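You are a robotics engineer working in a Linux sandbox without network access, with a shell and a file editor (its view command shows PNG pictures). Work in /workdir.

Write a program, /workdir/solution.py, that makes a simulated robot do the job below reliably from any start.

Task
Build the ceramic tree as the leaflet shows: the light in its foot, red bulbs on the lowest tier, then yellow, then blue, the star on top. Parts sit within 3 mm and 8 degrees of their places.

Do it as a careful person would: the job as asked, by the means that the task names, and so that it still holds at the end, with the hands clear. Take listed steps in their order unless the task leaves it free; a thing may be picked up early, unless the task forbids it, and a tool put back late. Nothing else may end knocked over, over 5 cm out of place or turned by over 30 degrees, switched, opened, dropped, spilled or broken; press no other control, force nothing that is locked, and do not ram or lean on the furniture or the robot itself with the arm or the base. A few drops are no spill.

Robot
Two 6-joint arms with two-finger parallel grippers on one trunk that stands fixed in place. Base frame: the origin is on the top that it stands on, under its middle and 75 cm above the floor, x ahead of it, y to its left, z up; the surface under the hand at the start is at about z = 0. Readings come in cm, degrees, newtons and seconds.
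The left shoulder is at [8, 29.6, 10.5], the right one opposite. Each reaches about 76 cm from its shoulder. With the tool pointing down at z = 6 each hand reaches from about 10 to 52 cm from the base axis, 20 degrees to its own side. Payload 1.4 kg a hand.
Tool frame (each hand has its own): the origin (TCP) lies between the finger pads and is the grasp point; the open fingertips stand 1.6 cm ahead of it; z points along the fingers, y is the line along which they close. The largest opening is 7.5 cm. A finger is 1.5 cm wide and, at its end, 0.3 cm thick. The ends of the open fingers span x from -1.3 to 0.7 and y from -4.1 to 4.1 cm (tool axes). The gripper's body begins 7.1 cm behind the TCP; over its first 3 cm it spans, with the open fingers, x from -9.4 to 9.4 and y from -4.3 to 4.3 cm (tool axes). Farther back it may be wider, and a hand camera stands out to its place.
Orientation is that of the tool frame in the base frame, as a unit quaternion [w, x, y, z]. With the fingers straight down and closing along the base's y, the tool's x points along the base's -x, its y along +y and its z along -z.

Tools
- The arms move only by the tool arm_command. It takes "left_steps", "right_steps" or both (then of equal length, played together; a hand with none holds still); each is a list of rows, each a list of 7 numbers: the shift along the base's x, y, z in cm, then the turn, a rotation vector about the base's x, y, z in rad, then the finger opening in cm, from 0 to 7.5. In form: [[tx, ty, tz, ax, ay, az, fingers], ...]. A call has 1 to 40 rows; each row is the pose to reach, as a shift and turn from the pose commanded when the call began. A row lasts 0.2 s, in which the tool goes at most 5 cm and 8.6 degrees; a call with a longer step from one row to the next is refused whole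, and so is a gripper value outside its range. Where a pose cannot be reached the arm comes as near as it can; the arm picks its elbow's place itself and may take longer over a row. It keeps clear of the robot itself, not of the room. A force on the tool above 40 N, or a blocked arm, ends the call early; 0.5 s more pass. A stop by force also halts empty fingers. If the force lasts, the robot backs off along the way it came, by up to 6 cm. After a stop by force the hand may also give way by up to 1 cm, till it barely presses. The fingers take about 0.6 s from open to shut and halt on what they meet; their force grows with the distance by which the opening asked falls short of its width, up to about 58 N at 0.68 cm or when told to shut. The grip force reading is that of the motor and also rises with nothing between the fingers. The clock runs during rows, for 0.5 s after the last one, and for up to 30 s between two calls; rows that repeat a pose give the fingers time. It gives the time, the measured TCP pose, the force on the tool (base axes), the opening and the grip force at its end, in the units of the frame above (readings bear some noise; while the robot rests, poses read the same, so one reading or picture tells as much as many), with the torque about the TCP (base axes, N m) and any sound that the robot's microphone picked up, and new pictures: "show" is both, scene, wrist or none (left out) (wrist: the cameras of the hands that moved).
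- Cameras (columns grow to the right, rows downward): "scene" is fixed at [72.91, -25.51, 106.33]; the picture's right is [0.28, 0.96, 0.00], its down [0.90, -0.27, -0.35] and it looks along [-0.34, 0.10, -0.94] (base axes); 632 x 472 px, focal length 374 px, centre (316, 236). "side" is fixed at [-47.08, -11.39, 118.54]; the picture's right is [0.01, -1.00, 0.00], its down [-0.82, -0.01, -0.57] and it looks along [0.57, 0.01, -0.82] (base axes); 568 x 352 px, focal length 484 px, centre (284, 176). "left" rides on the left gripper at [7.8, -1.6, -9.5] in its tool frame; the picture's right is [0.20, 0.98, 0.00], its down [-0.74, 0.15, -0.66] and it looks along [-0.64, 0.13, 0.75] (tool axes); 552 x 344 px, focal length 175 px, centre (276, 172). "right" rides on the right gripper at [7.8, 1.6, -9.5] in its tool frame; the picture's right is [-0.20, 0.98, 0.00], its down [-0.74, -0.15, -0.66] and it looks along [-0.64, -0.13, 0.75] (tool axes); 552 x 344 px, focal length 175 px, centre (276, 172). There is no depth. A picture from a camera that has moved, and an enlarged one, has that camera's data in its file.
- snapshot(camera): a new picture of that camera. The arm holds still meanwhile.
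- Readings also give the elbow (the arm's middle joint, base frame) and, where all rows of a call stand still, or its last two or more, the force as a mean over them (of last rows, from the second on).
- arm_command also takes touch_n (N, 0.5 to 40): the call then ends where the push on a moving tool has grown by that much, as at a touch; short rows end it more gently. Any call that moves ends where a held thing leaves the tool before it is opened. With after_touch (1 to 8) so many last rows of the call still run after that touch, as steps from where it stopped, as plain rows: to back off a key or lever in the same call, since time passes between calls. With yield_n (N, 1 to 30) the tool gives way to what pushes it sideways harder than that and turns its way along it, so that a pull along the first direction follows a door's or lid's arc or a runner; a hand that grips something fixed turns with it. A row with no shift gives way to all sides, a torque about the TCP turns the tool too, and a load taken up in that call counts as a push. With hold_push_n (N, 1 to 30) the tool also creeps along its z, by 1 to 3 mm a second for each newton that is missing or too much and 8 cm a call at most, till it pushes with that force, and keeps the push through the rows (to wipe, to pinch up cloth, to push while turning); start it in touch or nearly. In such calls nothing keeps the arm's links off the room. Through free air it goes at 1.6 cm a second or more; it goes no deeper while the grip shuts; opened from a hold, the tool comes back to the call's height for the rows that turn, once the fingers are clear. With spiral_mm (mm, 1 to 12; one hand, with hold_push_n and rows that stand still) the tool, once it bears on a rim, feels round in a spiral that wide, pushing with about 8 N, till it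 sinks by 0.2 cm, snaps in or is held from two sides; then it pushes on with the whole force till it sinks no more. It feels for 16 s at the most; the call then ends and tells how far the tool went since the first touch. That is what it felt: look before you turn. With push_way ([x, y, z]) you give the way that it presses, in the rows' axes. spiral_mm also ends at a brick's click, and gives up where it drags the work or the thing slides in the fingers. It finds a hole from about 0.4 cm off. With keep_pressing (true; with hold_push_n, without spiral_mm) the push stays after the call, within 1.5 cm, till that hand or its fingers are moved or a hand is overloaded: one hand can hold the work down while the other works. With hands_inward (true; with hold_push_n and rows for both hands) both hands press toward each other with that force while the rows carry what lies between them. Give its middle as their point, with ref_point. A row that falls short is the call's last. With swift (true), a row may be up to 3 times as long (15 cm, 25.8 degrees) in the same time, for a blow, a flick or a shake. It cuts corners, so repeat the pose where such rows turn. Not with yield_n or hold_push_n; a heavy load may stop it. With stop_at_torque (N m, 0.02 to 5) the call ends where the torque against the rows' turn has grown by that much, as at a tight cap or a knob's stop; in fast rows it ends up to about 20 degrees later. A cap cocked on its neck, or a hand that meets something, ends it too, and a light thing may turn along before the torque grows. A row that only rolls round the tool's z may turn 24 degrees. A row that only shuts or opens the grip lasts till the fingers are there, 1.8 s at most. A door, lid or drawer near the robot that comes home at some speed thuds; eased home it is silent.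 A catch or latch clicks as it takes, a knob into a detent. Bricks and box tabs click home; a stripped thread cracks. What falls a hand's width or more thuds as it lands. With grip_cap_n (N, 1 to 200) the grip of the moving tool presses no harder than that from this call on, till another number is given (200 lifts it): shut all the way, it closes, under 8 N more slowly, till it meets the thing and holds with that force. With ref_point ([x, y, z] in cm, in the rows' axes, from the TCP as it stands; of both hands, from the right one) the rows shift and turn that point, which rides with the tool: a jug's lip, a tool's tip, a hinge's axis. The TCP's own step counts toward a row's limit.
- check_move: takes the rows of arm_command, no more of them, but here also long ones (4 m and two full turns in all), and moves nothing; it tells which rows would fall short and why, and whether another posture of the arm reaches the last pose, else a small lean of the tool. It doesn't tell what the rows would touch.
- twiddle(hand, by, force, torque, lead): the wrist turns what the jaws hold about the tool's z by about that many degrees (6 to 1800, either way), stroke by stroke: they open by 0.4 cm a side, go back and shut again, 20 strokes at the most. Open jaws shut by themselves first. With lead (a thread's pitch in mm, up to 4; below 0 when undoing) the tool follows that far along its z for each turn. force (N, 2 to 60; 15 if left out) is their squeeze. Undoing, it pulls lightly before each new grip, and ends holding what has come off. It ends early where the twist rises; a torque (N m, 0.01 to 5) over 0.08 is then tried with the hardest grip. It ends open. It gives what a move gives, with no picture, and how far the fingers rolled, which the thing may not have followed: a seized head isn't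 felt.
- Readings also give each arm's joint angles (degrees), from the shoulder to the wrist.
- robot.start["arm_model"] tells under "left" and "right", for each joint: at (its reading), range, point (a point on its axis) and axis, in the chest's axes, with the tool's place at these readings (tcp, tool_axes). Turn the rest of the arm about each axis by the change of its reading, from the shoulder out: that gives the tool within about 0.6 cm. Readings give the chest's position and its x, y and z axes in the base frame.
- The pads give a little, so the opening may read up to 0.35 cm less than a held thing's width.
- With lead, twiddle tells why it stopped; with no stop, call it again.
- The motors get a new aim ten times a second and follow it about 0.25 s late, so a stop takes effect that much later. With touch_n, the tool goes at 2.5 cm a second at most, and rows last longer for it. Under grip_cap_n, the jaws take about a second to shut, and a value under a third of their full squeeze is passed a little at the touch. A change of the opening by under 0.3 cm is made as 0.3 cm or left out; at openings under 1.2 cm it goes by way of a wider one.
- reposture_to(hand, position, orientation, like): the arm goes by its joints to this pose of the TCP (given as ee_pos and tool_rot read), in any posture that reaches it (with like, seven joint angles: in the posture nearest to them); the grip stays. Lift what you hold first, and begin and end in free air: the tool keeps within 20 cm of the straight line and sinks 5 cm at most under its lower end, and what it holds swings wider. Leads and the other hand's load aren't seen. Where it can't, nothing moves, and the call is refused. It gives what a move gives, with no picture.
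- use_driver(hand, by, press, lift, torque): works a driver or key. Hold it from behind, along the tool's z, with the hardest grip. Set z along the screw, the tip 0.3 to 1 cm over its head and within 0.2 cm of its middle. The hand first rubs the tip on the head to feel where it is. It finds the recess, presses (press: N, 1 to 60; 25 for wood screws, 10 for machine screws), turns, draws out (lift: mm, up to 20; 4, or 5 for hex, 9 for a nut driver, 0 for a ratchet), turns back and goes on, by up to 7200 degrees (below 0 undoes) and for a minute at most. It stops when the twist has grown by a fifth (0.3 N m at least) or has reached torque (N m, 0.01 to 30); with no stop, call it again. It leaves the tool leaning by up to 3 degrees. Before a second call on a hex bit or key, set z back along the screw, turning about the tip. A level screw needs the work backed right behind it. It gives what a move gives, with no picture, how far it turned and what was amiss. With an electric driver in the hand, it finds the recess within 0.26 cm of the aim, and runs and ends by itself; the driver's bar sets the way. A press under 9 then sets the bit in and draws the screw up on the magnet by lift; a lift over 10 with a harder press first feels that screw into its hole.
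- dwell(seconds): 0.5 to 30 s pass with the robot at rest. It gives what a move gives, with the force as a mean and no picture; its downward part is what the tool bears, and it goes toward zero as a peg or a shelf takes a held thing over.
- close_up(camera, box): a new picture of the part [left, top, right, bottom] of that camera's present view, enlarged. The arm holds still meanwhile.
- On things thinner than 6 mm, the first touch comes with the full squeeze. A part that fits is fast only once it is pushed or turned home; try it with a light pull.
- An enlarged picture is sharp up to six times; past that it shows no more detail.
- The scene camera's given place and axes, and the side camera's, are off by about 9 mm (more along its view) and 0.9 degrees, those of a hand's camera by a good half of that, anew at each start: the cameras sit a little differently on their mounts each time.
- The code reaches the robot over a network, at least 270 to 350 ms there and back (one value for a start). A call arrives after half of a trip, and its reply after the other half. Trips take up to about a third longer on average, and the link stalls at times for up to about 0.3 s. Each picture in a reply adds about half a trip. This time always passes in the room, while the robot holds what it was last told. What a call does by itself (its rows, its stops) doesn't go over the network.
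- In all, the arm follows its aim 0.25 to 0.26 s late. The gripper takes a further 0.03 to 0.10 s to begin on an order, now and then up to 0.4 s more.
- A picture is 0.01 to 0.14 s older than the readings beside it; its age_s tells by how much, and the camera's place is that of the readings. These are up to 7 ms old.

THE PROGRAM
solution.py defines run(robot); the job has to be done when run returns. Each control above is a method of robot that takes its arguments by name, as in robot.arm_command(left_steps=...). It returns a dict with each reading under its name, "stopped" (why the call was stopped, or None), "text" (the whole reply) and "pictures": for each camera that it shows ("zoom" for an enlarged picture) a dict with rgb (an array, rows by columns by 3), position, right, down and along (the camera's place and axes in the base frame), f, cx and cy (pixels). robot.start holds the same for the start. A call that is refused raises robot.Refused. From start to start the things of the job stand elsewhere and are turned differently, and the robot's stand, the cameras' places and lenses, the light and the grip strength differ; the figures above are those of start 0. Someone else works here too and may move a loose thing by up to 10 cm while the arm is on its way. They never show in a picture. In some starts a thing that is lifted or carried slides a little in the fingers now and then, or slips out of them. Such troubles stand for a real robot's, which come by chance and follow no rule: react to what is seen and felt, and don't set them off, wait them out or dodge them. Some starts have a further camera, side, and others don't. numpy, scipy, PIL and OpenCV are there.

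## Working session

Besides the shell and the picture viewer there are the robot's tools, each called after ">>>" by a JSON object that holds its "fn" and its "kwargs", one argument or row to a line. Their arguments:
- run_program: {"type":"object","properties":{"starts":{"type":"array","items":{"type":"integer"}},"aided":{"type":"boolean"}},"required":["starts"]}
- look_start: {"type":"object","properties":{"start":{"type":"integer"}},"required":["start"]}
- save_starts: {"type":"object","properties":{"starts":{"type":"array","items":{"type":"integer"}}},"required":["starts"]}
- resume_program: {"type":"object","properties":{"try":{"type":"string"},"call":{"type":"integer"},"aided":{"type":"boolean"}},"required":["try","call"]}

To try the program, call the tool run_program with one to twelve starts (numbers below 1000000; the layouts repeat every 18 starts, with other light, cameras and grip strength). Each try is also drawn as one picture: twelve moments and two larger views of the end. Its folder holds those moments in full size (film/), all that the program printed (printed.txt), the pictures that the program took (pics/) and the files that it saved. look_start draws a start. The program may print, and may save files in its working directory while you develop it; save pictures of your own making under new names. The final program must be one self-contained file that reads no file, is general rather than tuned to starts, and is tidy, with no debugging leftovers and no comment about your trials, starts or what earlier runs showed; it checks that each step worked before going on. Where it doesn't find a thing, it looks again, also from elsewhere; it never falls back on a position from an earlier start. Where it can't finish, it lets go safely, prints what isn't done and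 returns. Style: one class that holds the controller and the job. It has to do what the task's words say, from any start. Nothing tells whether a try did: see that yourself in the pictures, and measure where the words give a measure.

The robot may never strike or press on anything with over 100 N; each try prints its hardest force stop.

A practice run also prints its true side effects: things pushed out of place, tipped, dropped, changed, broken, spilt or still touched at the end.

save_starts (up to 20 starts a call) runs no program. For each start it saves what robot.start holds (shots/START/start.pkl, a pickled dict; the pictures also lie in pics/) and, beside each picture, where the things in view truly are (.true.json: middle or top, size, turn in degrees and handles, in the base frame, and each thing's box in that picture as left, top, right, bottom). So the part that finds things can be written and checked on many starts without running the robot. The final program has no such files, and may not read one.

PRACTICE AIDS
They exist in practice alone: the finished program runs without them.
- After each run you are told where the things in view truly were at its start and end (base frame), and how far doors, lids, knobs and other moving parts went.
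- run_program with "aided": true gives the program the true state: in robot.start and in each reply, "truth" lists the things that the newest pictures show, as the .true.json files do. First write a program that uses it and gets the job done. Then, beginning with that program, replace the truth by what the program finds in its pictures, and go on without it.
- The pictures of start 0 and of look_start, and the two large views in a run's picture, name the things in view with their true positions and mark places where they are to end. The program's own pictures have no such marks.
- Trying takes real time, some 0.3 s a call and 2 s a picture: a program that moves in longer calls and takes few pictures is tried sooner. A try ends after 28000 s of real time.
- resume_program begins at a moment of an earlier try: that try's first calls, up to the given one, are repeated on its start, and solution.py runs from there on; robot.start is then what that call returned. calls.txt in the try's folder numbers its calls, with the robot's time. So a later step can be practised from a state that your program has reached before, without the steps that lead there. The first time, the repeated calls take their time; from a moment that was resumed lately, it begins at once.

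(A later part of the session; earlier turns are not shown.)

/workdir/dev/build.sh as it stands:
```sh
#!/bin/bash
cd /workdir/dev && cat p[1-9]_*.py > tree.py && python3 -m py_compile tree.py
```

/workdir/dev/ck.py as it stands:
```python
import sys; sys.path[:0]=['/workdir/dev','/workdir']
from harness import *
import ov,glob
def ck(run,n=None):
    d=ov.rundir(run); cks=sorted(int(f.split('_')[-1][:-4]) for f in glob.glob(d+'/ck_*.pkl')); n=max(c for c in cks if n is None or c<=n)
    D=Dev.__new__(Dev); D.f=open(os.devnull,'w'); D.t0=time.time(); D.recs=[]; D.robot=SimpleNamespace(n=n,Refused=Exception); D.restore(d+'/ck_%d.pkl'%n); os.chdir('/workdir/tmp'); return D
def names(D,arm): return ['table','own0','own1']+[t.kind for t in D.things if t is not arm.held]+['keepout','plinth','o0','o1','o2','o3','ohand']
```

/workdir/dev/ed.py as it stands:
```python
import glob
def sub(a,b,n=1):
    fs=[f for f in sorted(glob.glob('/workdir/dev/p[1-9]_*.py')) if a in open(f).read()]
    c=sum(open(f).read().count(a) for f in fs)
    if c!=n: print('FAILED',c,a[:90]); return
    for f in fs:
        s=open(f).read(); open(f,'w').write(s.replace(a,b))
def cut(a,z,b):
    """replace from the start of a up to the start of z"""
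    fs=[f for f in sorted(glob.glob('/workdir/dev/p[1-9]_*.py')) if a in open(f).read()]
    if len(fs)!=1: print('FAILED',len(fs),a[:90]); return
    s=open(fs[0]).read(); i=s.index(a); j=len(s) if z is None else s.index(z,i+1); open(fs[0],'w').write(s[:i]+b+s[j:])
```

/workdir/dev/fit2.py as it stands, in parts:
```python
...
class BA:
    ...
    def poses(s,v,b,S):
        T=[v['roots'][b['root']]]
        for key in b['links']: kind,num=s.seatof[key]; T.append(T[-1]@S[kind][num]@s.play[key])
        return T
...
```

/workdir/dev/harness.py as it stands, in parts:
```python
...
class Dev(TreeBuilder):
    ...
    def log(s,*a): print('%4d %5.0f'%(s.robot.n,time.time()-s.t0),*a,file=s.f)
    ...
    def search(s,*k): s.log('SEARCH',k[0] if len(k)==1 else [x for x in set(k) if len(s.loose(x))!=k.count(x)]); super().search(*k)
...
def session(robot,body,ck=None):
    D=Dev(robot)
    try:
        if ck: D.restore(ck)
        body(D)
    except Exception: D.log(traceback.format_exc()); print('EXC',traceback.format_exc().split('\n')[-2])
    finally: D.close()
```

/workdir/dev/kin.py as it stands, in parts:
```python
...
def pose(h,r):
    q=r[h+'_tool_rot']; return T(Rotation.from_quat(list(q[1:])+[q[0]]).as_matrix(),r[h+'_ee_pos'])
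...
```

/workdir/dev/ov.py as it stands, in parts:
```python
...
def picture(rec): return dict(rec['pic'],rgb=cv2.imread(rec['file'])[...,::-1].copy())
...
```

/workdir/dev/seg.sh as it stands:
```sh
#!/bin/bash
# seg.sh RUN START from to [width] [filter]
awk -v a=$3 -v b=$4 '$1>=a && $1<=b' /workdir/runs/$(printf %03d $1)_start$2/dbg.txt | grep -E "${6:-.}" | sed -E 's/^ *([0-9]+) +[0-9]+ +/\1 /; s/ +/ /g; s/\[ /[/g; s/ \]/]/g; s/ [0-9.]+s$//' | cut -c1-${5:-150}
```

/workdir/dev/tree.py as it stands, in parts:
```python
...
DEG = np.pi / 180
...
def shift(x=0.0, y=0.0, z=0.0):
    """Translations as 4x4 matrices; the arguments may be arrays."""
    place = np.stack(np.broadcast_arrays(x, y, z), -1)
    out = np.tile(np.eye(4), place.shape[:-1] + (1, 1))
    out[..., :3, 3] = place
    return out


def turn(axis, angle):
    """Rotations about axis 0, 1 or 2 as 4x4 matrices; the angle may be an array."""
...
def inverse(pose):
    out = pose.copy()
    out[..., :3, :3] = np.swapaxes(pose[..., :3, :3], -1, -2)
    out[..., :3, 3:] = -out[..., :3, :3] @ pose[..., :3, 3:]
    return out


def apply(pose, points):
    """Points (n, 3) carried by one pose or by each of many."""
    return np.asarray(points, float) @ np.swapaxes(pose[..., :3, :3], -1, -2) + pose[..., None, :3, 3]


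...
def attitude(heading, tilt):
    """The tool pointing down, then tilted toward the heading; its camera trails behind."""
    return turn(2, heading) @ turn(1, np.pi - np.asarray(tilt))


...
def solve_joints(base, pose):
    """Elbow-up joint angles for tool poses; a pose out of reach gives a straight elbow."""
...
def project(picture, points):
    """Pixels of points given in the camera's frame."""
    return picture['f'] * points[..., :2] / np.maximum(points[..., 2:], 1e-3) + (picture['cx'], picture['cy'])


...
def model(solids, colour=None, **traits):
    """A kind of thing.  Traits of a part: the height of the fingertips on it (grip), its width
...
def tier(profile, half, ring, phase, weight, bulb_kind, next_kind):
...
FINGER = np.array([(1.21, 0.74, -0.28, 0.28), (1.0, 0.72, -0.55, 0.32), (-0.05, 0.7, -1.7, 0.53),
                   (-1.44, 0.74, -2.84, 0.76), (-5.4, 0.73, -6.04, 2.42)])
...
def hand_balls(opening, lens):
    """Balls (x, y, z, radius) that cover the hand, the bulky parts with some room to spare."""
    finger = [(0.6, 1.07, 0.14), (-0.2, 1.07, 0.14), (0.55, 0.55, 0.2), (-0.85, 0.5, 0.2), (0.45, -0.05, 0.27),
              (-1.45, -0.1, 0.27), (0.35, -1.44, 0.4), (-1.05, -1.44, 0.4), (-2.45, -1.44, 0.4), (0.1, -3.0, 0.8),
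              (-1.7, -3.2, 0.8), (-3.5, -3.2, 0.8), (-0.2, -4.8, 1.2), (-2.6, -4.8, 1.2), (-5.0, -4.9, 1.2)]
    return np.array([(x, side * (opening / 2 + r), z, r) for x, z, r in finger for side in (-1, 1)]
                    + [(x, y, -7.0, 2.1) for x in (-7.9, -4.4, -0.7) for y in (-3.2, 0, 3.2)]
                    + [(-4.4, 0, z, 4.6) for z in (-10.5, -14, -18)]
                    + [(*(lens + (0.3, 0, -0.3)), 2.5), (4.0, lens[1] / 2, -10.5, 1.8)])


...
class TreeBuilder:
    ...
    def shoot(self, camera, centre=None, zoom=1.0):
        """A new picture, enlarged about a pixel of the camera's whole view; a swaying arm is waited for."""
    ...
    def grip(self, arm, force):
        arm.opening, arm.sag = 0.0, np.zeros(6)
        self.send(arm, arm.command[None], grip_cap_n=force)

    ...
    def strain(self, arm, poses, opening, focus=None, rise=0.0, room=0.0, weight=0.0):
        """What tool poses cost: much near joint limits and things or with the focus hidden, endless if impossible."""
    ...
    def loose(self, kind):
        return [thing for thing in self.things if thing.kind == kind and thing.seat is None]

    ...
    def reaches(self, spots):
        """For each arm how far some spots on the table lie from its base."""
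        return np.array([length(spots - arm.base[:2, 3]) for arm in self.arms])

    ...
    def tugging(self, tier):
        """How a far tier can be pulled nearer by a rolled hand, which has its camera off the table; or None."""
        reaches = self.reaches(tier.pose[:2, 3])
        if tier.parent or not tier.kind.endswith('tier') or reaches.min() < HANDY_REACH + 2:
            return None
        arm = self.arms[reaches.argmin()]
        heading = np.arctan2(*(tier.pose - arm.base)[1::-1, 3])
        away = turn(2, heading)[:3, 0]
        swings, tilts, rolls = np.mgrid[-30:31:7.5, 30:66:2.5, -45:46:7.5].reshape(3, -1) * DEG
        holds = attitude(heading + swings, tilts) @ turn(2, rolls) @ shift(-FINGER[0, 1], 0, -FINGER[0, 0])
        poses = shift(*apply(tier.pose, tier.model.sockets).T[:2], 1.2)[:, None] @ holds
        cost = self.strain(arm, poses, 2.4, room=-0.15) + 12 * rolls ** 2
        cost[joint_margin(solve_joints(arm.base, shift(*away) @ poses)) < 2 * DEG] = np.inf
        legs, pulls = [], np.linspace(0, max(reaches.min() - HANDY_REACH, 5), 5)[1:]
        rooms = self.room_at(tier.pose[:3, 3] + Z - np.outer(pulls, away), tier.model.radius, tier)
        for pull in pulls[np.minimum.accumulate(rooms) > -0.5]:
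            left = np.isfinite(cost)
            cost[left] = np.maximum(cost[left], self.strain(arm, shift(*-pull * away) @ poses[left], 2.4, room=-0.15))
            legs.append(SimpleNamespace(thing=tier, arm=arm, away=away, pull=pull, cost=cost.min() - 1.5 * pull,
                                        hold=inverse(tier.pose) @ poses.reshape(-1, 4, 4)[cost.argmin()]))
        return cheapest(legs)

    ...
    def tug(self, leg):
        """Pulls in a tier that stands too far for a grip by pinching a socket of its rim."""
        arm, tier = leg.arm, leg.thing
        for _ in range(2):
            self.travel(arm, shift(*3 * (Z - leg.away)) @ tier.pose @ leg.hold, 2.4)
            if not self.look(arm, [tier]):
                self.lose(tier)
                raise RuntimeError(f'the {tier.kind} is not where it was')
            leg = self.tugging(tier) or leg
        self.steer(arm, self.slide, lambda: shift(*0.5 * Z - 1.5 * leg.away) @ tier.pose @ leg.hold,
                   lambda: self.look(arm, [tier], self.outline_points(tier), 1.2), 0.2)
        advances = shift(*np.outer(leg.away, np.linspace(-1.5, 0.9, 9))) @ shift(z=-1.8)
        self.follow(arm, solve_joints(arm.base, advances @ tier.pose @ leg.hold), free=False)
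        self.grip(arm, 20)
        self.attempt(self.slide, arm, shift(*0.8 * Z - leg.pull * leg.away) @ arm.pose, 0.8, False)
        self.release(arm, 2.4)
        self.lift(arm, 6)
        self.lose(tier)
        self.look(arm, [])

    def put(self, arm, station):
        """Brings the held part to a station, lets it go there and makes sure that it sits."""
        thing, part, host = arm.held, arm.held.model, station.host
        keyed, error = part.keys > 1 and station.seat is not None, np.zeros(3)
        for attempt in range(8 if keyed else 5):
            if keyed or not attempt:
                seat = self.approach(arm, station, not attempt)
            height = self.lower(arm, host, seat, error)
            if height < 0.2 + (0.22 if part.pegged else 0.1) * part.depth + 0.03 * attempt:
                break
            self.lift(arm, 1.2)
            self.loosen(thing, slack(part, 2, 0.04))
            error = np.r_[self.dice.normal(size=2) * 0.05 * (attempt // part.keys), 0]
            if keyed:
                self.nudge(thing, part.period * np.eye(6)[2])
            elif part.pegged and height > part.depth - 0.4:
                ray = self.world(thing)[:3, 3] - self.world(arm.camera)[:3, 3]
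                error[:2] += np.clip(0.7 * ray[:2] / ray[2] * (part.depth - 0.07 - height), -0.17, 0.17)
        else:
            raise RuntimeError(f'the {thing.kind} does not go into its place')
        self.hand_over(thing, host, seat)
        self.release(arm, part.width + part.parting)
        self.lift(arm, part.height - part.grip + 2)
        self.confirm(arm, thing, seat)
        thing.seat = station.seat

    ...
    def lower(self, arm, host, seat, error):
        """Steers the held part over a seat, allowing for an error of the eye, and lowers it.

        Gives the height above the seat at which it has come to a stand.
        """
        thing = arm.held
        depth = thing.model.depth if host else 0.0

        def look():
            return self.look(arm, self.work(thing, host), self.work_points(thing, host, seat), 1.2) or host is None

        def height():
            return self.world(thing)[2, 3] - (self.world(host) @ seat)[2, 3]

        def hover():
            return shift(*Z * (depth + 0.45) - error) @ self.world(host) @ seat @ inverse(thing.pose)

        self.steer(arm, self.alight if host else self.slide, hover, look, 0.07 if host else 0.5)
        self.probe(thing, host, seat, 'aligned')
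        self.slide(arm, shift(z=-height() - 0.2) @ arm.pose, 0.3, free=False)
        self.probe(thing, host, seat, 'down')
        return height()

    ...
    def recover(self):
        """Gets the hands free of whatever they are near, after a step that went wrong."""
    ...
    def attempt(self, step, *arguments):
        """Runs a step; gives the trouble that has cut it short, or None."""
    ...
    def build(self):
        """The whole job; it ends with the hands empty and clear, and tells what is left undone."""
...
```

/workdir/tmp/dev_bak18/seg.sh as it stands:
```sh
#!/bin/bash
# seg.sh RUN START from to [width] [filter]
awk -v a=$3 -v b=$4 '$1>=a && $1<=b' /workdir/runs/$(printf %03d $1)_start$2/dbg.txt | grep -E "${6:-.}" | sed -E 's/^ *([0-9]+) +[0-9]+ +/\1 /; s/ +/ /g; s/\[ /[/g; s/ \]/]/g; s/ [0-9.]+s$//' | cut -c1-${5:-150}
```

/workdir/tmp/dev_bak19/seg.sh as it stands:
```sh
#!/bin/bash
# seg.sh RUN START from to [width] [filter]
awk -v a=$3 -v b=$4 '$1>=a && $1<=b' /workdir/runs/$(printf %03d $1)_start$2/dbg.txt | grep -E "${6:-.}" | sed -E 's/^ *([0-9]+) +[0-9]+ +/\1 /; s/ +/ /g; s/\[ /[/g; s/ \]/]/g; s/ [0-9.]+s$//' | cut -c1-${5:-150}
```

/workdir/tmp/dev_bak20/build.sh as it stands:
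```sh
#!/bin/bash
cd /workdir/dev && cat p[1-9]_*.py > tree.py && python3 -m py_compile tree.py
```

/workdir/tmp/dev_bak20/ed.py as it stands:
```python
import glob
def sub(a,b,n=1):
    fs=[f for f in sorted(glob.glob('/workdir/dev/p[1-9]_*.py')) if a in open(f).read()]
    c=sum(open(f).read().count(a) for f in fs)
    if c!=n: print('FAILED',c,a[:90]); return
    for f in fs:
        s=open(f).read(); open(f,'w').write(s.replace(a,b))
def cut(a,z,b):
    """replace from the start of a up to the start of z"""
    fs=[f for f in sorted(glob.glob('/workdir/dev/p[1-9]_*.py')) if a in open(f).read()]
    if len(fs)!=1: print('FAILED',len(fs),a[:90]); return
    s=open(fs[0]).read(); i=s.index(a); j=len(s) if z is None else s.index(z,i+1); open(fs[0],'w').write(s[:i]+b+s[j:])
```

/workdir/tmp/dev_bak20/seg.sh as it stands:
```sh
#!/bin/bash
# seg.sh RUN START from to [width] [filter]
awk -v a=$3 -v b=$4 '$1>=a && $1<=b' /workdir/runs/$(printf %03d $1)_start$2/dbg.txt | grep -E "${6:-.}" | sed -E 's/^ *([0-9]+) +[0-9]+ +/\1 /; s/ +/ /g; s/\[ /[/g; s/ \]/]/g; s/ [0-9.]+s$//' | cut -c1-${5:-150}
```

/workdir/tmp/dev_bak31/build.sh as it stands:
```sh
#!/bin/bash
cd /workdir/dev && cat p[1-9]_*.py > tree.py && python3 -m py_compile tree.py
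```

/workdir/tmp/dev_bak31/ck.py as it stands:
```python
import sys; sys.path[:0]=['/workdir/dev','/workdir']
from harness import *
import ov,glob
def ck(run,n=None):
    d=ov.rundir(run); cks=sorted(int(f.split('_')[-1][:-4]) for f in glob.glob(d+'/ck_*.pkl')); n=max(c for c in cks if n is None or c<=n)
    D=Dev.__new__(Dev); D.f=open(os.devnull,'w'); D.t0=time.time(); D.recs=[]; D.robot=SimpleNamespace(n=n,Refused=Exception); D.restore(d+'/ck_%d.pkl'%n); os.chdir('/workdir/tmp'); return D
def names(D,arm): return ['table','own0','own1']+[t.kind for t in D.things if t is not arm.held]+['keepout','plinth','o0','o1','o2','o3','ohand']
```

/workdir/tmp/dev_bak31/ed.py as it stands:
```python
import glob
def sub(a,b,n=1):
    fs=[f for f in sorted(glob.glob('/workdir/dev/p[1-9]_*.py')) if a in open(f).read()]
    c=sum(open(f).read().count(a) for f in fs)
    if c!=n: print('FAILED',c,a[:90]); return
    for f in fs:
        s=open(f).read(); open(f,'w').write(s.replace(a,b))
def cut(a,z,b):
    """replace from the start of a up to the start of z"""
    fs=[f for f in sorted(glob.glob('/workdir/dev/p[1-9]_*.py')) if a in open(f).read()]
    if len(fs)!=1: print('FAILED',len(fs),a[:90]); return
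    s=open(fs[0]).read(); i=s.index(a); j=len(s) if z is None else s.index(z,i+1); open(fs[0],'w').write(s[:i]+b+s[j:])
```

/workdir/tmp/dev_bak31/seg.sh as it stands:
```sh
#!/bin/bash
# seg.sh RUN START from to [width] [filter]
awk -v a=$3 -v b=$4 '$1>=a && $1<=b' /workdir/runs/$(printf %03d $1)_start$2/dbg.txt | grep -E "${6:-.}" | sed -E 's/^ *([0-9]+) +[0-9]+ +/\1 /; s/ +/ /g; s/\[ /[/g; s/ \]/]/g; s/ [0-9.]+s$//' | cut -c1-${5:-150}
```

View /workdir/runs/036_start96/camshape.png

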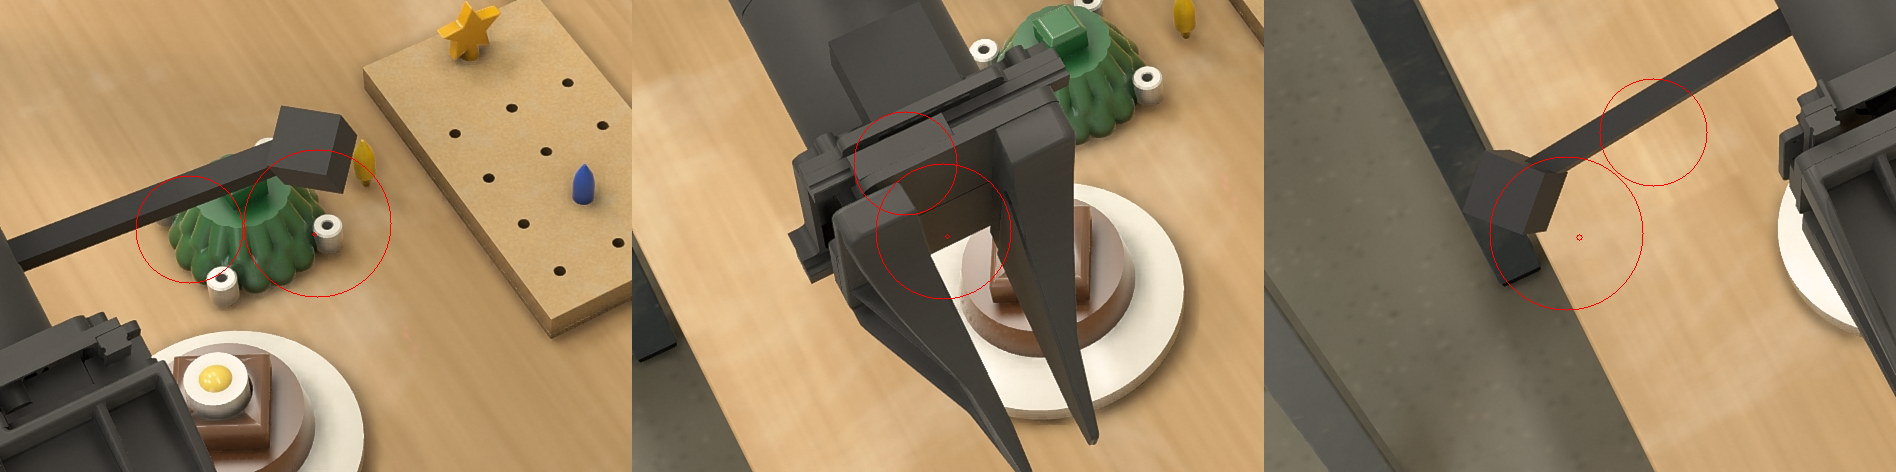

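```bash
cd /workdir/dev; python3 - <<'E'
from ed import *
sub("+ [(*(lens + (0.3, 0, -0.3)), 2.5), (4.0, lens[1] / 2, -10.5, 1.8)])","+ [(*(lens + (1.25, 0, -2.4)), 1.6)] + [(x, lens[1] * x / 8, -12.4, 1.2) for x in (2, 4.5, 7)])")
sub("np.mgrid[-30:31:7.5, 30:66:2.5, -45:46:7.5]","np.mgrid[-30:31:7.5, 30:70:1.5, -30:31:7.5]")
sub("tier.model.sockets).T[:2], 1.2)[:, None] @ holds","tier.model.sockets).T[:2], 1.1)[:, None] @ holds")
sub("room=-0.15) + 12 * rolls ** 2","room=-0.25) + 20 * rolls ** 2")
sub("@ poses[left], 2.4, room=-0.15))","@ poses[left], 2.4, room=-0.25))")
sub("solve_joints(arm.base, shift(*away) @ poses)) < 2 * DEG]","solve_joints(arm.base, shift(*0.6 * away) @ poses)) < 2 * DEG]")
sub("np.linspace(-1.5, 0.9, 9))) @ shift(z=-1.8)","np.linspace(-1.5, 0.6, 8))) @ shift(z=-1.2)")
sub('''        self.grip(arm, 20)
        self.attempt(self.slide, arm, shift(*0.8 * Z - leg.pull * leg.away) @ arm.pose, 0.8, False)
''','''        self.grip(arm, 30)
        if arm.width > 1:
            self.attempt(self.slide, arm, shift(*0.6 * Z - leg.pull * leg.away) @ arm.pose, 0.8, False)
''')
sub("if height < 0.2 + (0.22 if part.pegged else 0.1) * part.depth + 0.03 * attempt:","if height < (0.2 + (0.22 if part.pegged else 0.1) * part.depth + 0.03 * attempt if host else 1.0):")
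sub("shift(z=-height() - 0.2) @ arm.pose, 0.3, free=False)","shift(z=-height() - (0.2 if host else 0.5)) @ arm.pose, 0.3, free=False)")
E
bash build.sh; cd ..; cat > tmp/k8.py <<'E'
import sys; sys.path[:0]=['/workdir/dev','/workdir']
from ck import *
import time
for r,n in (('31:77',108),('33:96',115),('33:96',150),('33:96',173)):
    D=ck(r,n)
    for k in ('large tier','medium tier','small tier'):
        for t in D.loose(k):
            t0=time.time(); l=D.tugging(t)
            if l:
                P=t.pose@l.hold; e=Rotation.from_matrix(P[:3,:3]).as_euler('ZYZ')/DEG
                print(r,n,k,t.pose[:3,3],D.reaches(t.pose[:2,3]),'pull %.1f cost %.1f'%(l.pull,l.cost+1.5*l.pull),'swing %.0f tilt %.1f roll %.1f'%(e[0]-np.arctan2(*l.away[1::-1])/DEG,180-e[1],e[2]),solve_joints(l.arm.base,P)/DEG)
            else: print(r,n,k,D.reaches(t.pose[:2,3]),None)
E
python3 tmp/k8.py
```

```text
31:77 108 large tier [ 79.2  -15.06   0.  ] [86.22 73.71] pull 11.7 cost 4.0 swing -15 tilt 55.5 roll 7.5 [18.6  66.56 38.9  21.39 17.89 20.87]
31:77 108 medium tier [80.09 11.76 -0.  ] [76.47 84.05] pull 14.5 cost 10.3 swing 7 tilt 61.5 roll -30.0 [-10.04  69.31  40.95   8.78  -2.99 -31.69]
31:77 108 small tier [20.08 55.12] None
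33:96 115 large tier [79.22 -9.67 -0.01] [82.48 75.35] pull 13.4 cost 8.1 swing -7 tilt 57.0 roll 22.5 [10.68 68.15 37.98 17.28  2.3  23.46]
33:96 115 medium tier [63.84 75.28] None
33:96 115 small tier [47.74 27.3 ] None
33:96 150 large tier [80.45 -8.82 -0.  ] [83.15 76.73] pull 14.7 cost 10.4 swing -15 tilt 60.0 roll 30.0 [21.61 69.04 38.87 14.15 17.85 40.24]
33:96 150 medium tier [63.83 75.23] None
33:96 150 small tier [47.75 27.27] None
33:96 173 large tier [84.87 78.78] None
33:96 173 medium tier [63.83 75.21] None
33:96 173 small tier [47.74 27.26] None
```

```bash
cd /workdir; cat > solution.py <<'E'
import sys; sys.path[:0]=['/workdir/dev','/workdir/tmp']
from harness import *
def body(D):
    for kind in ('large tier','medium tier'):
        for k in range(3):
            D.search(kind); l=D.tugging(D.loose(kind)[0]); D.log('AT',kind,D.loose(kind)[0].pose[:3,3],D.reaches(D.loose(kind)[0].pose[:2,3]))
            if not l or l.pull<6: break
            if D.attempt(D.tug,l): D.recover()
def run(robot):
    session(robot,body,'/workdir/runs/033_start96/ck_115.pkl' if 'start96' in os.getcwd() or abs(robot.start['clock']-CL)<3 else '/workdir/runs/031_start77/ck_108.pkl')
CL=float([l for l in open('/workdir/runs/033_start96/calls.txt')][114].split()[1].rstrip('s:')) if False else -99
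E
sed -n 114,116p runs/033_start96/calls.txt | cut -c1-100; sed -n 107,109p runs/031_start77/calls.txt | cut -c1-100
cat > dev/exp.sh <<'E'
#!/bin/bash
# exp.sh RUN START CK : stub that resumes from a checkpoint and runs body() of tmp/body.py
cd /workdir && bash dev/build.sh && { echo "import sys; sys.path[:0]=['/workdir/dev','/workdir/tmp']"; echo "from harness import *"; cat tmp/body.py; echo "def run(robot): session(robot,body,'/workdir/runs/$(printf %03d $1)_start$2/ck_$3.pkl')"; } > solution.py
E
sed -n 3,8p solution.py > tmp/body.py; bash dev/exp.sh 33 96 115; cat solution.py
```

```text
114 184.3 s arm_command
115 184.6 s close_up
116 190.9 s arm_command
107 193.4 s arm_command
108 193.8 s close_up
109 199.0 s arm_command
import sys; sys.path[:0]=['/workdir/dev','/workdir/tmp']
from harness import *
def body(D):
    for kind in ('large tier','medium tier'):
        for k in range(3):
            D.search(kind); l=D.tugging(D.loose(kind)[0]); D.log('AT',kind,D.loose(kind)[0].pose[:3,3],D.reaches(D.loose(kind)[0].pose[:2,3]))
            if not l or l.pull<6: break
            if D.attempt(D.tug,l): D.recover()
def run(robot): session(robot,body,'/workdir/runs/033_start96/ck_115.pkl')
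```

>>> {"fn": "resume_program", "kwargs": {
  "try": "033_start96",
  "call": 115
}}

```text
start 96: the program ran to its end; ended at 241 s after 30 calls; force stops 0; side effects: none; picture: runs/037_start96/film.png
truly, at the start (base frame, cm): tree foot middle [53.1, -1.0, 2.8], turned -3.0 degrees; battery light middle [59.9, -12.9, 1.3], turned 119.0 degrees; large tree tier middle [80.0, -9.6, 3.0], turned 14.0 degrees; red peg bulb middle [9.3, -7.4, 1.9], turned 73.0 degrees; red peg bulb middle [31.3, 12.0, 1.9], turned -124.0 degrees; red peg bulb middle [9.8, 15.5, 1.9], turned 26.0 degrees; red peg bulb middle [25.8, 24.5, 1.9], turned -60.0 degrees; medium tree tier middle [69.1, 13.0, 2.8], turned -8.0 degrees; yellow peg bulb middle [31.9, 18.4, 1.9], turned -119.0 degrees; yellow peg bulb middle [65.6, -0.6, 1.9], turned -155.0 degrees; yellow peg bulb middle [29.1, -5.8, 1.9], turned 104.0 degrees; yellow peg bulb middle [16.1, 13.2, 1.9], turned -24.0 degrees; small tree tier middle [28.8, -12.8, 2.6], turned 92.0 degrees; blue peg bulb middle [49.6, -15.5, 1.9], turned -127.0 degrees; blue peg bulb middle [58.2, 8.9, 1.9], turned 84.0 degrees; blue peg bulb middle [26.3, 16.9, 1.9], turned -166.0 degrees
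truly, at the end (base frame, cm): tree foot middle [40.8, -19.8, 2.8], turned 61.0 degrees; battery light middle [40.7, -19.9, 5.7], turned 92.0 degrees; large tree tier middle [76.0, -8.8, 3.0], turned 35.0 degrees; red peg bulb middle [9.3, -7.4, 1.9], turned 73.0 degrees; red peg bulb middle [31.3, 12.0, 1.9], turned -124.0 degrees; red peg bulb middle [9.8, 15.5, 1.9], turned 26.0 degrees; red peg bulb middle [25.8, 24.5, 1.9], turned -60.0 degrees; medium tree tier middle [69.1, 13.0, 2.8], turned -8.0 degrees; yellow peg bulb middle [31.9, 18.4, 1.9], turned -119.0 degrees; yellow peg bulb middle [65.6, -0.6, 1.9], turned -155.0 degrees; yellow peg bulb middle [16.1, 13.2, 1.9], turned -24.0 degrees; small tree tier middle [28.8, -12.8, 2.6], turned 92.0 degrees; blue peg bulb middle [37.0, 3.1, 2.6], turned -65.0 degrees; blue peg bulb middle [58.2, 8.9, 1.9], turned 84.0 degrees; blue peg bulb middle [26.3, 16.9, 1.9], turned -166.0 degrees; blue peg bulb middle [34.7, 11.5, 0.6], turned 1.0 degrees
```

```bash
cd /workdir; bash dev/seg.sh 37 96 100 203 150 "AT |PLAN|MISHAP|slide|tug|grip"; bash dev/exp.sh 31 77 108
```

```text
115 AT large tier [79.22 -9.67 -0.01] [82.48 75.35]
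115 PLAN tug large tier [79.22 -9.67 -0.01] pull 13.4 cost -11.9
120 slide [1.6 0.35 -1.84] miss [0.08 0.11 -0.01] F [-2. -1. -0.] w 2.36
122 tug [1.91 0.54 -1.69] miss [0.25 0.22 1.34] F [-6. -1. 1.] w 2.36
123 MISHAP tug RuntimeError the right arm was stopped: stopped in row 1 (right hand): the held thing left the tool; the commanded pose is now the meas
124 slide [-0. 0. 2.] miss [0.25 0.03 0.69] F [-4. -1. -1.] w 0.0
124 AT large tier [79.21 -9.67 -0.01] [82.47 75.32]
124 PLAN tug large tier [79.21 -9.67 -0.01] pull 13.3 cost -11.9
126 MISHAP tug RuntimeError the large tier is not where it was
131 AT large tier [80.16 -8.82 -0.] [82.9 76.47]
131 PLAN tug large tier [80.16 -8.82 -0.] pull 14.5 cost -12.4
137 slide [1.43 0.44 -2.28] miss [0.03 -0.09 -0.07] F [-3. -2. -0.] w 2.4
139 tug [1.95 0.53 -1.59] miss [0.14 0.09 0.96] F [-3. 0. -0.] w 2.4
140 grip -> 1.96 26.5
142 MISHAP slide RuntimeError the right arm was stopped: stopped in row 7 (right hand): the held thing left the tool; the commanded pose is now the me
144 slide [0. 0. 6.] miss [0.03 -0.01 -0.81] F [0. -0. -1.] w 2.4
145 AT medium tier [68.4 12.96 -0.01] [63.82 75.23]
```

>>> {"fn": "resume_program", "kwargs": {
  "try": "031_start77",
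  "call": 108
}}

```text
start 77: the program ran to its end; ended at 269 s after 37 calls; force stops 0; side effects: none; picture: runs/038_start77/film.png
truly, at the start (base frame, cm): tree foot middle [58.1, 7.3, 2.8], turned 82.0 degrees; battery light middle [42.7, -18.7, 1.3], turned 138.0 degrees; large tree tier middle [79.3, -15.6, 3.0], turned 14.0 degrees; red peg bulb middle [32.8, -13.8, 1.9], turned -128.0 degrees; red peg bulb middle [21.4, -7.9, 1.9], turned -111.0 degrees; red peg bulb middle [30.2, -9.0, 1.9], turned 7.0 degrees; red peg bulb middle [42.6, 9.6, 1.9], turned 137.0 degrees; medium tree tier middle [80.2, 11.1, 2.8], turned 131.0 degrees; yellow peg bulb middle [32.6, 11.5, 1.9], turned -29.0 degrees; yellow peg bulb middle [49.5, -14.4, 1.9], turned 44.0 degrees; yellow peg bulb middle [53.0, -3.2, 1.9], turned 25.0 degrees; yellow peg bulb middle [47.0, -3.3, 1.9], turned -171.0 degrees; small tree tier middle [24.9, 22.0, 2.6], turned -92.0 degrees; blue peg bulb middle [56.7, 17.7, 1.9], turned -151.0 degrees; blue peg bulb middle [58.1, -15.0, 1.9], turned -67.0 degrees; blue peg bulb middle [14.1, 4.4, 1.9], turned -134.0 degrees
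truly, at the end (base frame, cm): tree foot middle [32.3, -24.4, 2.8], turned 149.0 degrees; battery light middle [32.2, -24.5, 5.7], turned 63.0 degrees; large tree tier middle [69.6, -17.6, 3.0], turned 17.0 degrees; red peg bulb middle [32.8, -13.8, 1.9], turned -128.0 degrees; red peg bulb middle [21.4, -7.9, 1.9], turned -111.0 degrees; red peg bulb middle [30.2, -9.0, 1.9], turned 7.0 degrees; red peg bulb middle [42.6, 9.6, 1.9], turned 137.0 degrees; medium tree tier middle [67.0, 13.5, 2.8], turned 122.0 degrees; yellow peg bulb middle [32.6, 11.5, 1.9], turned -29.0 degrees; yellow peg bulb middle [49.5, -14.4, 1.9], turned 44.0 degrees; yellow peg bulb middle [53.0, -3.2, 1.9], turned 25.0 degrees; yellow peg bulb middle [47.0, -3.3, 1.9], turned -171.0 degrees; small tree tier middle [24.9, 22.0, 2.6], turned -92.0 degrees; blue peg bulb middle [56.7, 17.7, 1.9], turned -151.0 degrees; blue peg bulb middle [58.1, -15.0, 1.9], turned -67.0 degrees; blue peg bulb middle [14.1, 4.4, 1.9], turned -134.0 degrees
```

```bash
cd /workdir; bash dev/seg.sh 38 77 100 303 150 "AT |PLAN|MISHAP|slide|tug|grip"
```

```text
108 AT large tier [79.2 -15.06 0.] [86.22 73.71]
108 PLAN tug large tier [79.2 -15.06 0.] pull 11.7 cost -13.5
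113 slide [1.56 0.23 -2.23] miss [0.07 0.06 0.35] F [-4. -2. 0.] w 2.59
115 slide [-0.07 -0.31 -0.31] miss [0.06 -0.06 -0.22] F [2. 1. -0.] w 2.59
117 tug [2.03 0.38 -1.4] miss [0.06 0.15 0.99] F [-5. -1. 1.] w 2.29
118 grip -> 1.52 26.0
120 slide [-11.45 -2.31 0.6] miss [0.4 -0.06 0.03] F [2. 0. -0.] w 1.44
122 slide [-0. -0. 6.] miss [0.08 -0.16 -0.74] F [1. -1. -1.] w 2.44
129 AT large tier [69.41 -17.14 -0.] [79.3 63.65]
129 AT medium tier [80.07 11.72 -0.] [76.45 83.97]
129 PLAN tug medium tier [80.07 11.72 -0.] pull 14.4 cost -11.4
134 slide [1.33 -0.2 -2.47] miss [-0.07 -0.04 -0.03] F [-4. 0. -1.] w 2.37
136 tug [2.05 -0.46 -1.68] miss [0.43 -0.09 1.18] F [-6. 2. 2.] w 2.37
137 grip -> 1.7 26.6
139 slide [-14. 3.53 0.6] miss [0.12 -0.12 -0.41] F [4. -0. 0.] w 1.55
141 slide [0. -0. 6.] miss [-0.08 -0.01 -0.99] F [-0. 0. -1.] w 2.44
145 AT medium tier [66.72 14.14 -0.] [62.87 74.06]
```

```bash
cd /workdir; cat > tmp/body.py <<'E'
def body(D):
    g=D.grip; cam=[c for c in D.cameras if c.name=='scene'][0]
    def both(arm):
        v=D.shoot(arm.camera,project(arm.camera.picture,apply(inverse(arm.camera.pose),[(0,0,1)])[0]),3.5)
        w=D.shoot(cam,project(cam.picture,apply(inverse(cam.pose)@arm.pose,[(0,0,2)])[0]),8)
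        return np.hstack([v.picture['rgb'],cv2.resize(w.picture['rgb'],(460,344))])
    out=[]
    def grip(arm,f):
        out.append(both(arm))
        try: g(arm,f)
        finally: out.append(both(arm)); cv2.imwrite('pinch.png',np.vstack(out)[...,::-1])
    D.grip=grip
    l=D.tugging(D.loose('large tier')[0]); D.attempt(D.tug,l)
E
bash dev/exp.sh 33 96 115
```

```text
(no output)
```

>>> {"fn": "resume_program", "kwargs": {
  "try": "033_start96",
  "call": 115
}}

```text
start 96: the program ran to its end; ended at 222 s after 23 calls; force stops 0; side effects: none; picture: runs/039_start96/film.png
truly, at the start (base frame, cm): tree foot middle [53.1, -1.0, 2.8], turned -3.0 degrees; battery light middle [59.9, -12.9, 1.3], turned 119.0 degrees; large tree tier middle [80.0, -9.6, 3.0], turned 14.0 degrees; red peg bulb middle [9.3, -7.4, 1.9], turned 73.0 degrees; red peg bulb middle [31.3, 12.0, 1.9], turned -124.0 degrees; red peg bulb middle [9.8, 15.5, 1.9], turned 26.0 degrees; red peg bulb middle [25.8, 24.5, 1.9], turned -60.0 degrees; medium tree tier middle [69.1, 13.0, 2.8], turned -8.0 degrees; yellow peg bulb middle [31.9, 18.4, 1.9], turned -119.0 degrees; yellow peg bulb middle [65.6, -0.6, 1.9], turned -155.0 degrees; yellow peg bulb middle [29.1, -5.8, 1.9], turned 104.0 degrees; yellow peg bulb middle [16.1, 13.2, 1.9], turned -24.0 degrees; small tree tier middle [28.8, -12.8, 2.6], turned 92.0 degrees; blue peg bulb middle [49.6, -15.5, 1.9], turned -127.0 degrees; blue peg bulb middle [58.2, 8.9, 1.9], turned 84.0 degrees; blue peg bulb middle [26.3, 16.9, 1.9], turned -166.0 degrees
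truly, at the end (base frame, cm): tree foot middle [40.8, -19.8, 2.8], turned 61.0 degrees; battery light middle [40.7, -19.9, 5.7], turned 92.0 degrees; large tree tier middle [68.0, -12.7, 3.0], turned 17.0 degrees; red peg bulb middle [9.3, -7.4, 1.9], turned 73.0 degrees; red peg bulb middle [31.3, 12.0, 1.9], turned -124.0 degrees; red peg bulb middle [9.8, 15.5, 1.9], turned 26.0 degrees; red peg bulb middle [25.8, 24.5, 1.9], turned -60.0 degrees; medium tree tier middle [69.1, 13.0, 2.8], turned -8.0 degrees; yellow peg bulb middle [31.9, 18.4, 1.9], turned -119.0 degrees; yellow peg bulb middle [65.6, -0.6, 1.9], turned -155.0 degrees; yellow peg bulb middle [29.1, -5.8, 1.9], turned 104.0 degrees; yellow peg bulb middle [16.1, 13.2, 1.9], turned -24.0 degrees; small tree tier middle [28.8, -12.8, 2.6], turned 92.0 degrees; blue peg bulb middle [37.0, 3.1, 2.6], turned -65.0 degrees; blue peg bulb middle [58.2, 8.9, 1.9], turned 84.0 degrees; blue peg bulb middle [26.3, 16.9, 1.9], turned -166.0 degrees
```

```bash
cd /workdir; bash dev/seg.sh 39 96 100 303 150 "AT |PLAN|MISHAP|slide|tug|grip"
```

```text
115 PLAN tug large tier [79.22 -9.67 -0.01] pull 13.4 cost -11.9
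120 slide [1.31 0.31 -2.46] miss [0.34 -0.07 0.31] F [-2. -1. -0.] w 2.36
122 slide [-0.38 -0.01 -0.34] miss [-0.25 -0.13 -0.89] F [4. 1. 1.] w 2.36
124 slide [0.28 0.09 1.] miss [-0.01 -0.09 -0.12] F [-1. -1. -0.] w 2.36
126 tug [2.03 0.68 -1.53] miss [0.69 0.12 2.59] F [-5. -1. 1.] w 2.36
131 grip -> 1.56 27.9
135 slide [-12.84 -3.62 0.6] miss [0.01 -0.07 -0.6] F [3. 1. -1.] w 1.52
137 slide [0. 0. 6.] miss [0.09 0.09 -0.21] F [-0. 0. -1.] w 2.44
```

View /workdir/runs/039_start96/pinch.png

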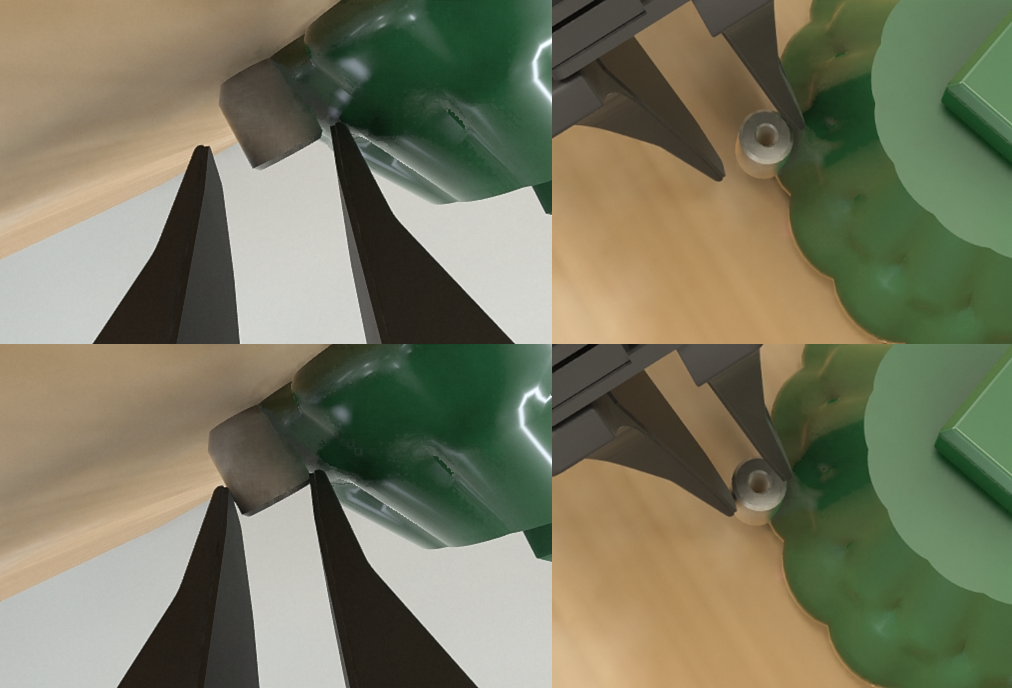

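```bash
cd /workdir/dev; python3 - <<'E'
from ed import *
cut("        swings, tilts, rolls = np.mgrid","        legs, pulls = ",'''        swings, tilts, rolls, sides, depths = np.mgrid[-30:31:7.5, 32:70:2, -30:31:7.5, -1:2, 0:5].reshape(5, -1)
        holds = (attitude(heading + swings * DEG, tilts * DEG) @ turn(2, rolls * DEG)
                 @ shift(-FINGER[0, 1], 0.2 * sides, -FINGER[0, 0]))
        sockets = apply(tier.pose, tier.model.sockets)
        nearest = sockets[np.argsort(sockets @ away)[:2], None] + Z + 0.2 * np.outer(depths, away)
        poses = shift(*np.moveaxis(nearest, -1, 0)) @ holds
        cost = self.strain(arm, poses, 2.4, room=-0.25) + (rolls / 13) ** 2 + 0.5 * abs(sides) + (4 - depths) ** 2 / 2
''')
sub("np.linspace(-1.5, 0.6, 8))) @ shift(z=-1.2)","np.linspace(-2.0, -0.1, 8))) @ shift(z=-1.0)")
sub("shift(*0.5 * Z - 1.5 * leg.away)","shift(*0.5 * Z - 2 * leg.away)")
sub("shift(*3 * (Z - leg.away))","shift(*3 * Z - 4 * leg.away)")
E
bash build.sh; cd ..; sed -i "s/solve_joints(l.arm.base,P)\/DEG)/solve_joints(l.arm.base,P)\/DEG,min([apply(inverse(P),[s+Z])[0] for s in apply(t.pose,t.model.sockets)],key=length),time.time()-t0)/" tmp/k8.py; python3 tmp/k8.py | grep -v None
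```

```text
31:77 108 large tier [ 79.2  -15.06   0.  ] [86.22 73.71] pull 11.7 cost 8.5 swing -15 tilt 56.0 roll 7.5 [18.78 68.39 35.82 22.16 18.14 20.82] [ 0.94 -0.33  0.89] 2.8113536834716797
31:77 108 medium tier [80.09 11.76 -0.  ] [76.47 84.05] pull 14.5 cost 16.2 swing 7 tilt 60.0 roll -30.0 [ -9.87  72.19  34.48  13.88  -2.79 -31.68] [ 0.81 -0.13  1.04] 0.2406618595123291
33:96 115 large tier [79.22 -9.67 -0.01] [82.48 75.35] pull 13.4 cost 13.9 swing 0 tilt 58.0 roll 30.0 [ 8.33 69.99 36.   16.65 -6.03 25.67] [0.92 0.09 0.87] 0.4650247097015381
33:96 150 large tier [80.45 -8.82 -0.  ] [83.15 76.73] pull 14.7 cost 14.6 swing -15 tilt 60.0 roll 30.0 [21.71 71.95 33.13 17.01 17.94 40.3 ] [ 0.86 -0.39  0.88] 0.25911688804626465
```

```bash
cd /workdir; bash dev/exp.sh 33 96 115
```

```text
(no output)
```

>>> {"fn": "resume_program", "kwargs": {
  "try": "033_start96",
  "call": 115
}}

```text
start 96: the program ran to its end; ended at 206 s after 15 calls; force stops 0; side effects: none; picture: runs/040_start96/film.png
truly, at the start (base frame, cm): tree foot middle [53.1, -1.0, 2.8], turned -3.0 degrees; battery light middle [59.9, -12.9, 1.3], turned 119.0 degrees; large tree tier middle [80.0, -9.6, 3.0], turned 14.0 degrees; red peg bulb middle [9.3, -7.4, 1.9], turned 73.0 degrees; red peg bulb middle [31.3, 12.0, 1.9], turned -124.0 degrees; red peg bulb middle [9.8, 15.5, 1.9], turned 26.0 degrees; red peg bulb middle [25.8, 24.5, 1.9], turned -60.0 degrees; medium tree tier middle [69.1, 13.0, 2.8], turned -8.0 degrees; yellow peg bulb middle [31.9, 18.4, 1.9], turned -119.0 degrees; yellow peg bulb middle [65.6, -0.6, 1.9], turned -155.0 degrees; yellow peg bulb middle [29.1, -5.8, 1.9], turned 104.0 degrees; yellow peg bulb middle [16.1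, 13.2, 1.9], turned -24.0 degrees; small tree tier middle [28.8, -12.8, 2.6], turned 92.0 degrees; blue peg bulb middle [49.6, -15.5, 1.9], turned -127.0 degrees; blue peg bulb middle [58.2, 8.9, 1.9], turned 84.0 degrees; blue peg bulb middle [26.3, 16.9, 1.9], turned -166.0 degrees
truly, at the end (base frame, cm): tree foot middle [40.8, -19.8, 2.8], turned 61.0 degrees; battery light middle [40.7, -19.9, 5.7], turned 92.0 degrees; large tree tier middle [81.1, -8.7, 3.0], turned 20.0 degrees; red peg bulb middle [9.3, -7.4, 1.9], turned 73.0 degrees; red peg bulb middle [31.3, 12.0, 1.9], turned -124.0 degrees; red peg bulb middle [9.8, 15.5, 1.9], turned 26.0 degrees; red peg bulb middle [25.8, 24.5, 1.9], turned -60.0 degrees; medium tree tier middle [69.1, 13.0, 2.8], turned -8.0 degrees; yellow peg bulb middle [31.9, 18.4, 1.9], turned -119.0 degrees; yellow peg bulb middle [65.6, -0.6, 1.9], turned -155.0 degrees; yellow peg bulb middle [29.1, -5.8, 1.9], turned 104.0 degrees; yellow peg bulb middle [16.1, 13.2, 1.9], turned -24.0 degrees; small tree tier middle [28.8, -12.8, 2.6], turned 92.0 degrees; blue peg bulb middle [37.0, 3.1, 2.6], turned -65.0 degrees; blue peg bulb middle [58.2, 8.9, 1.9], turned 84.0 degrees; blue peg bulb middle [26.3, 16.9, 1.9], turned -166.0 degrees
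```

```bash
cd /workdir; bash dev/seg.sh 40 96 100 303 150 "AT |PLAN|MISHAP|slide|tug|grip"; bash dev/seg.sh 33 89 150 175 190
```

```text
115 PLAN tug large tier [79.22 -9.67 -0.01] pull 13.4 cost -6.1
120 slide [1.84 0.46 -2.51] miss [0.1 0.19 0.12] F [-2. -1. 0.] w 2.36
122 tug [1.7 0.55 -1.63] miss [0.06 0.19 0.78] F [-4. -1. 1.] w 2.36
125 grip -> 0.0 33.5
129 slide [-0. 0. 4.] miss [0. -0.52 -0.03] F [-4. -1. 1.] w 2.4
150 pic right f174 red:1.00/1 large:0.87/1 foot:0.82/0 medium:0.67/0 yellow:1.00/0 blue:1.00/0 blue:1.00/1
151 slide [0.1 -0.16 -3.87] miss [0.24 -0.26 0.02] F [-0. 0. 1.] w 2.77
152 pic right f699 red:1.00/2
153 alight [-0.22 0.17 -2.26] miss [0.01 0.05 -0.03] F [0. 0. 0.] w 2.77
154 pic right f699 red:1.00/3
155 grip -> 1.07 24.2
156 slide [0. 0. 6.] miss [-0.05 -0.18 -0.35] F [-0. 0. -1.] w 1.07
157 pic right f699 red:1.00/0 yellow:1.00/0 red:1.00/0
158 route right [31.7 -22.1 12.7] [18. -4. 108. 62. 4. 17.] miss [0.05 0.29 0.11]
159 pic right f273 large:0.91/1 red:1.00/0 foot:0.95/0 medium:0.77/0 yellow:0.94/0 red:0.73/0 yellow:1.00/0 blue:1.00/0 board:0.85/4
160 alight [-0.03 -0.37 -3.69] miss [-0.04 -0.1 -0.04] F [1. 1. 1.] w 1.07
161 pic right f438 large:0.88/2 red:1.00/0 foot:0.94/0 !medium:0.50/0 yellow:0.90/0 yellow:0.95/0
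162 alight [0.06 0.19 0.06] miss [0.05 -0.07 -0.06] F [0. -0. 2.] w 1.07
163 pic right f432 large:0.86/2 red:1.00/0 foot:0.94/0 !medium:0.54/0 yellow:0.91/0 yellow:0.98/0
163 REL aligned [0.02 -0.08 1.46] tilt [-0.01 -0.14] yaw -0.2 sd [0.06 0.03 0.06] host [38.93 -22.32 4.01] ht 0.1
164 slide [0. 0. -1.66] miss [-0.21 -0.02 0.57] F [-0. -0. 5.] w 1.07
164 REL down [-0.19 -0.09 0.37] tilt [0.03 -0.27] yaw -0.3 sd [0.1 0.05 0.09] host [38.93 -22.32 4.01] ht 0.1
165 release -> 1.77 [-0.02 0.02 0.01]
166 slide [-0. 0. 4.08] miss [-0.07 0. -0.27] F [0. -0. -1.] w 1.77
167 pic right f699 !red:0.10/2 !red:0.10/0 large:0.74/4 foot:0.94/2
168 route right [28.3 -23.2 18.8] [18. -19. 107. 68. 1. 3.] miss [-0.06 0.21 -0.13]
169 pic right f699 !red:0.11/1 !red:0.09/0 large:0.89/3 foot:0.94/0 red:0.96/1 0.2s +red[34.8 -15.1 0.6]
170 route right [25.4 -47.1 41.3] [-39. -25. 74. 65. 1. 0.] miss [0.11 0.01 0.4]
171 route left [32.8 -17. 17.] [-53. 32. 64. 39. 27. 25.] miss [0.42 0.01 0.44]
172 SWAY 0.25 deg 0.08 cm
172 pic left f633 !red:0.24/3 !red:0.18/2 large:0.85/7 yellow:1.00/2 red:1.00/1 blue:1.00/1
172 MISHAP advance RuntimeError the red bulb has not stayed in its place
172 PLAN red bulb [22.5 -16.4 0.] right tilt 7 cost 3.3 -> large tier 2 [31.9 -22.3 4.7]
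173 route left [30.3 30.1 40.4] [1. -25. 76. 65. 1. 0.] miss [-0.23 0.12 -0.36]
174 route right [22.7 -16.5 8.4] [36. -8. 121. 62. 4. 36.] miss [0.24 -0.15 -0.52]
175 pic right f174 red:1.00/0 large:0.90/1 foot:0.80/1 tip:0.85/1 star:0.95/0 yellow:1.00/0 yellow:1.00/0 red:1.00/0 blue:0.86/0 blue:1.00/0 board:1.00/3
```

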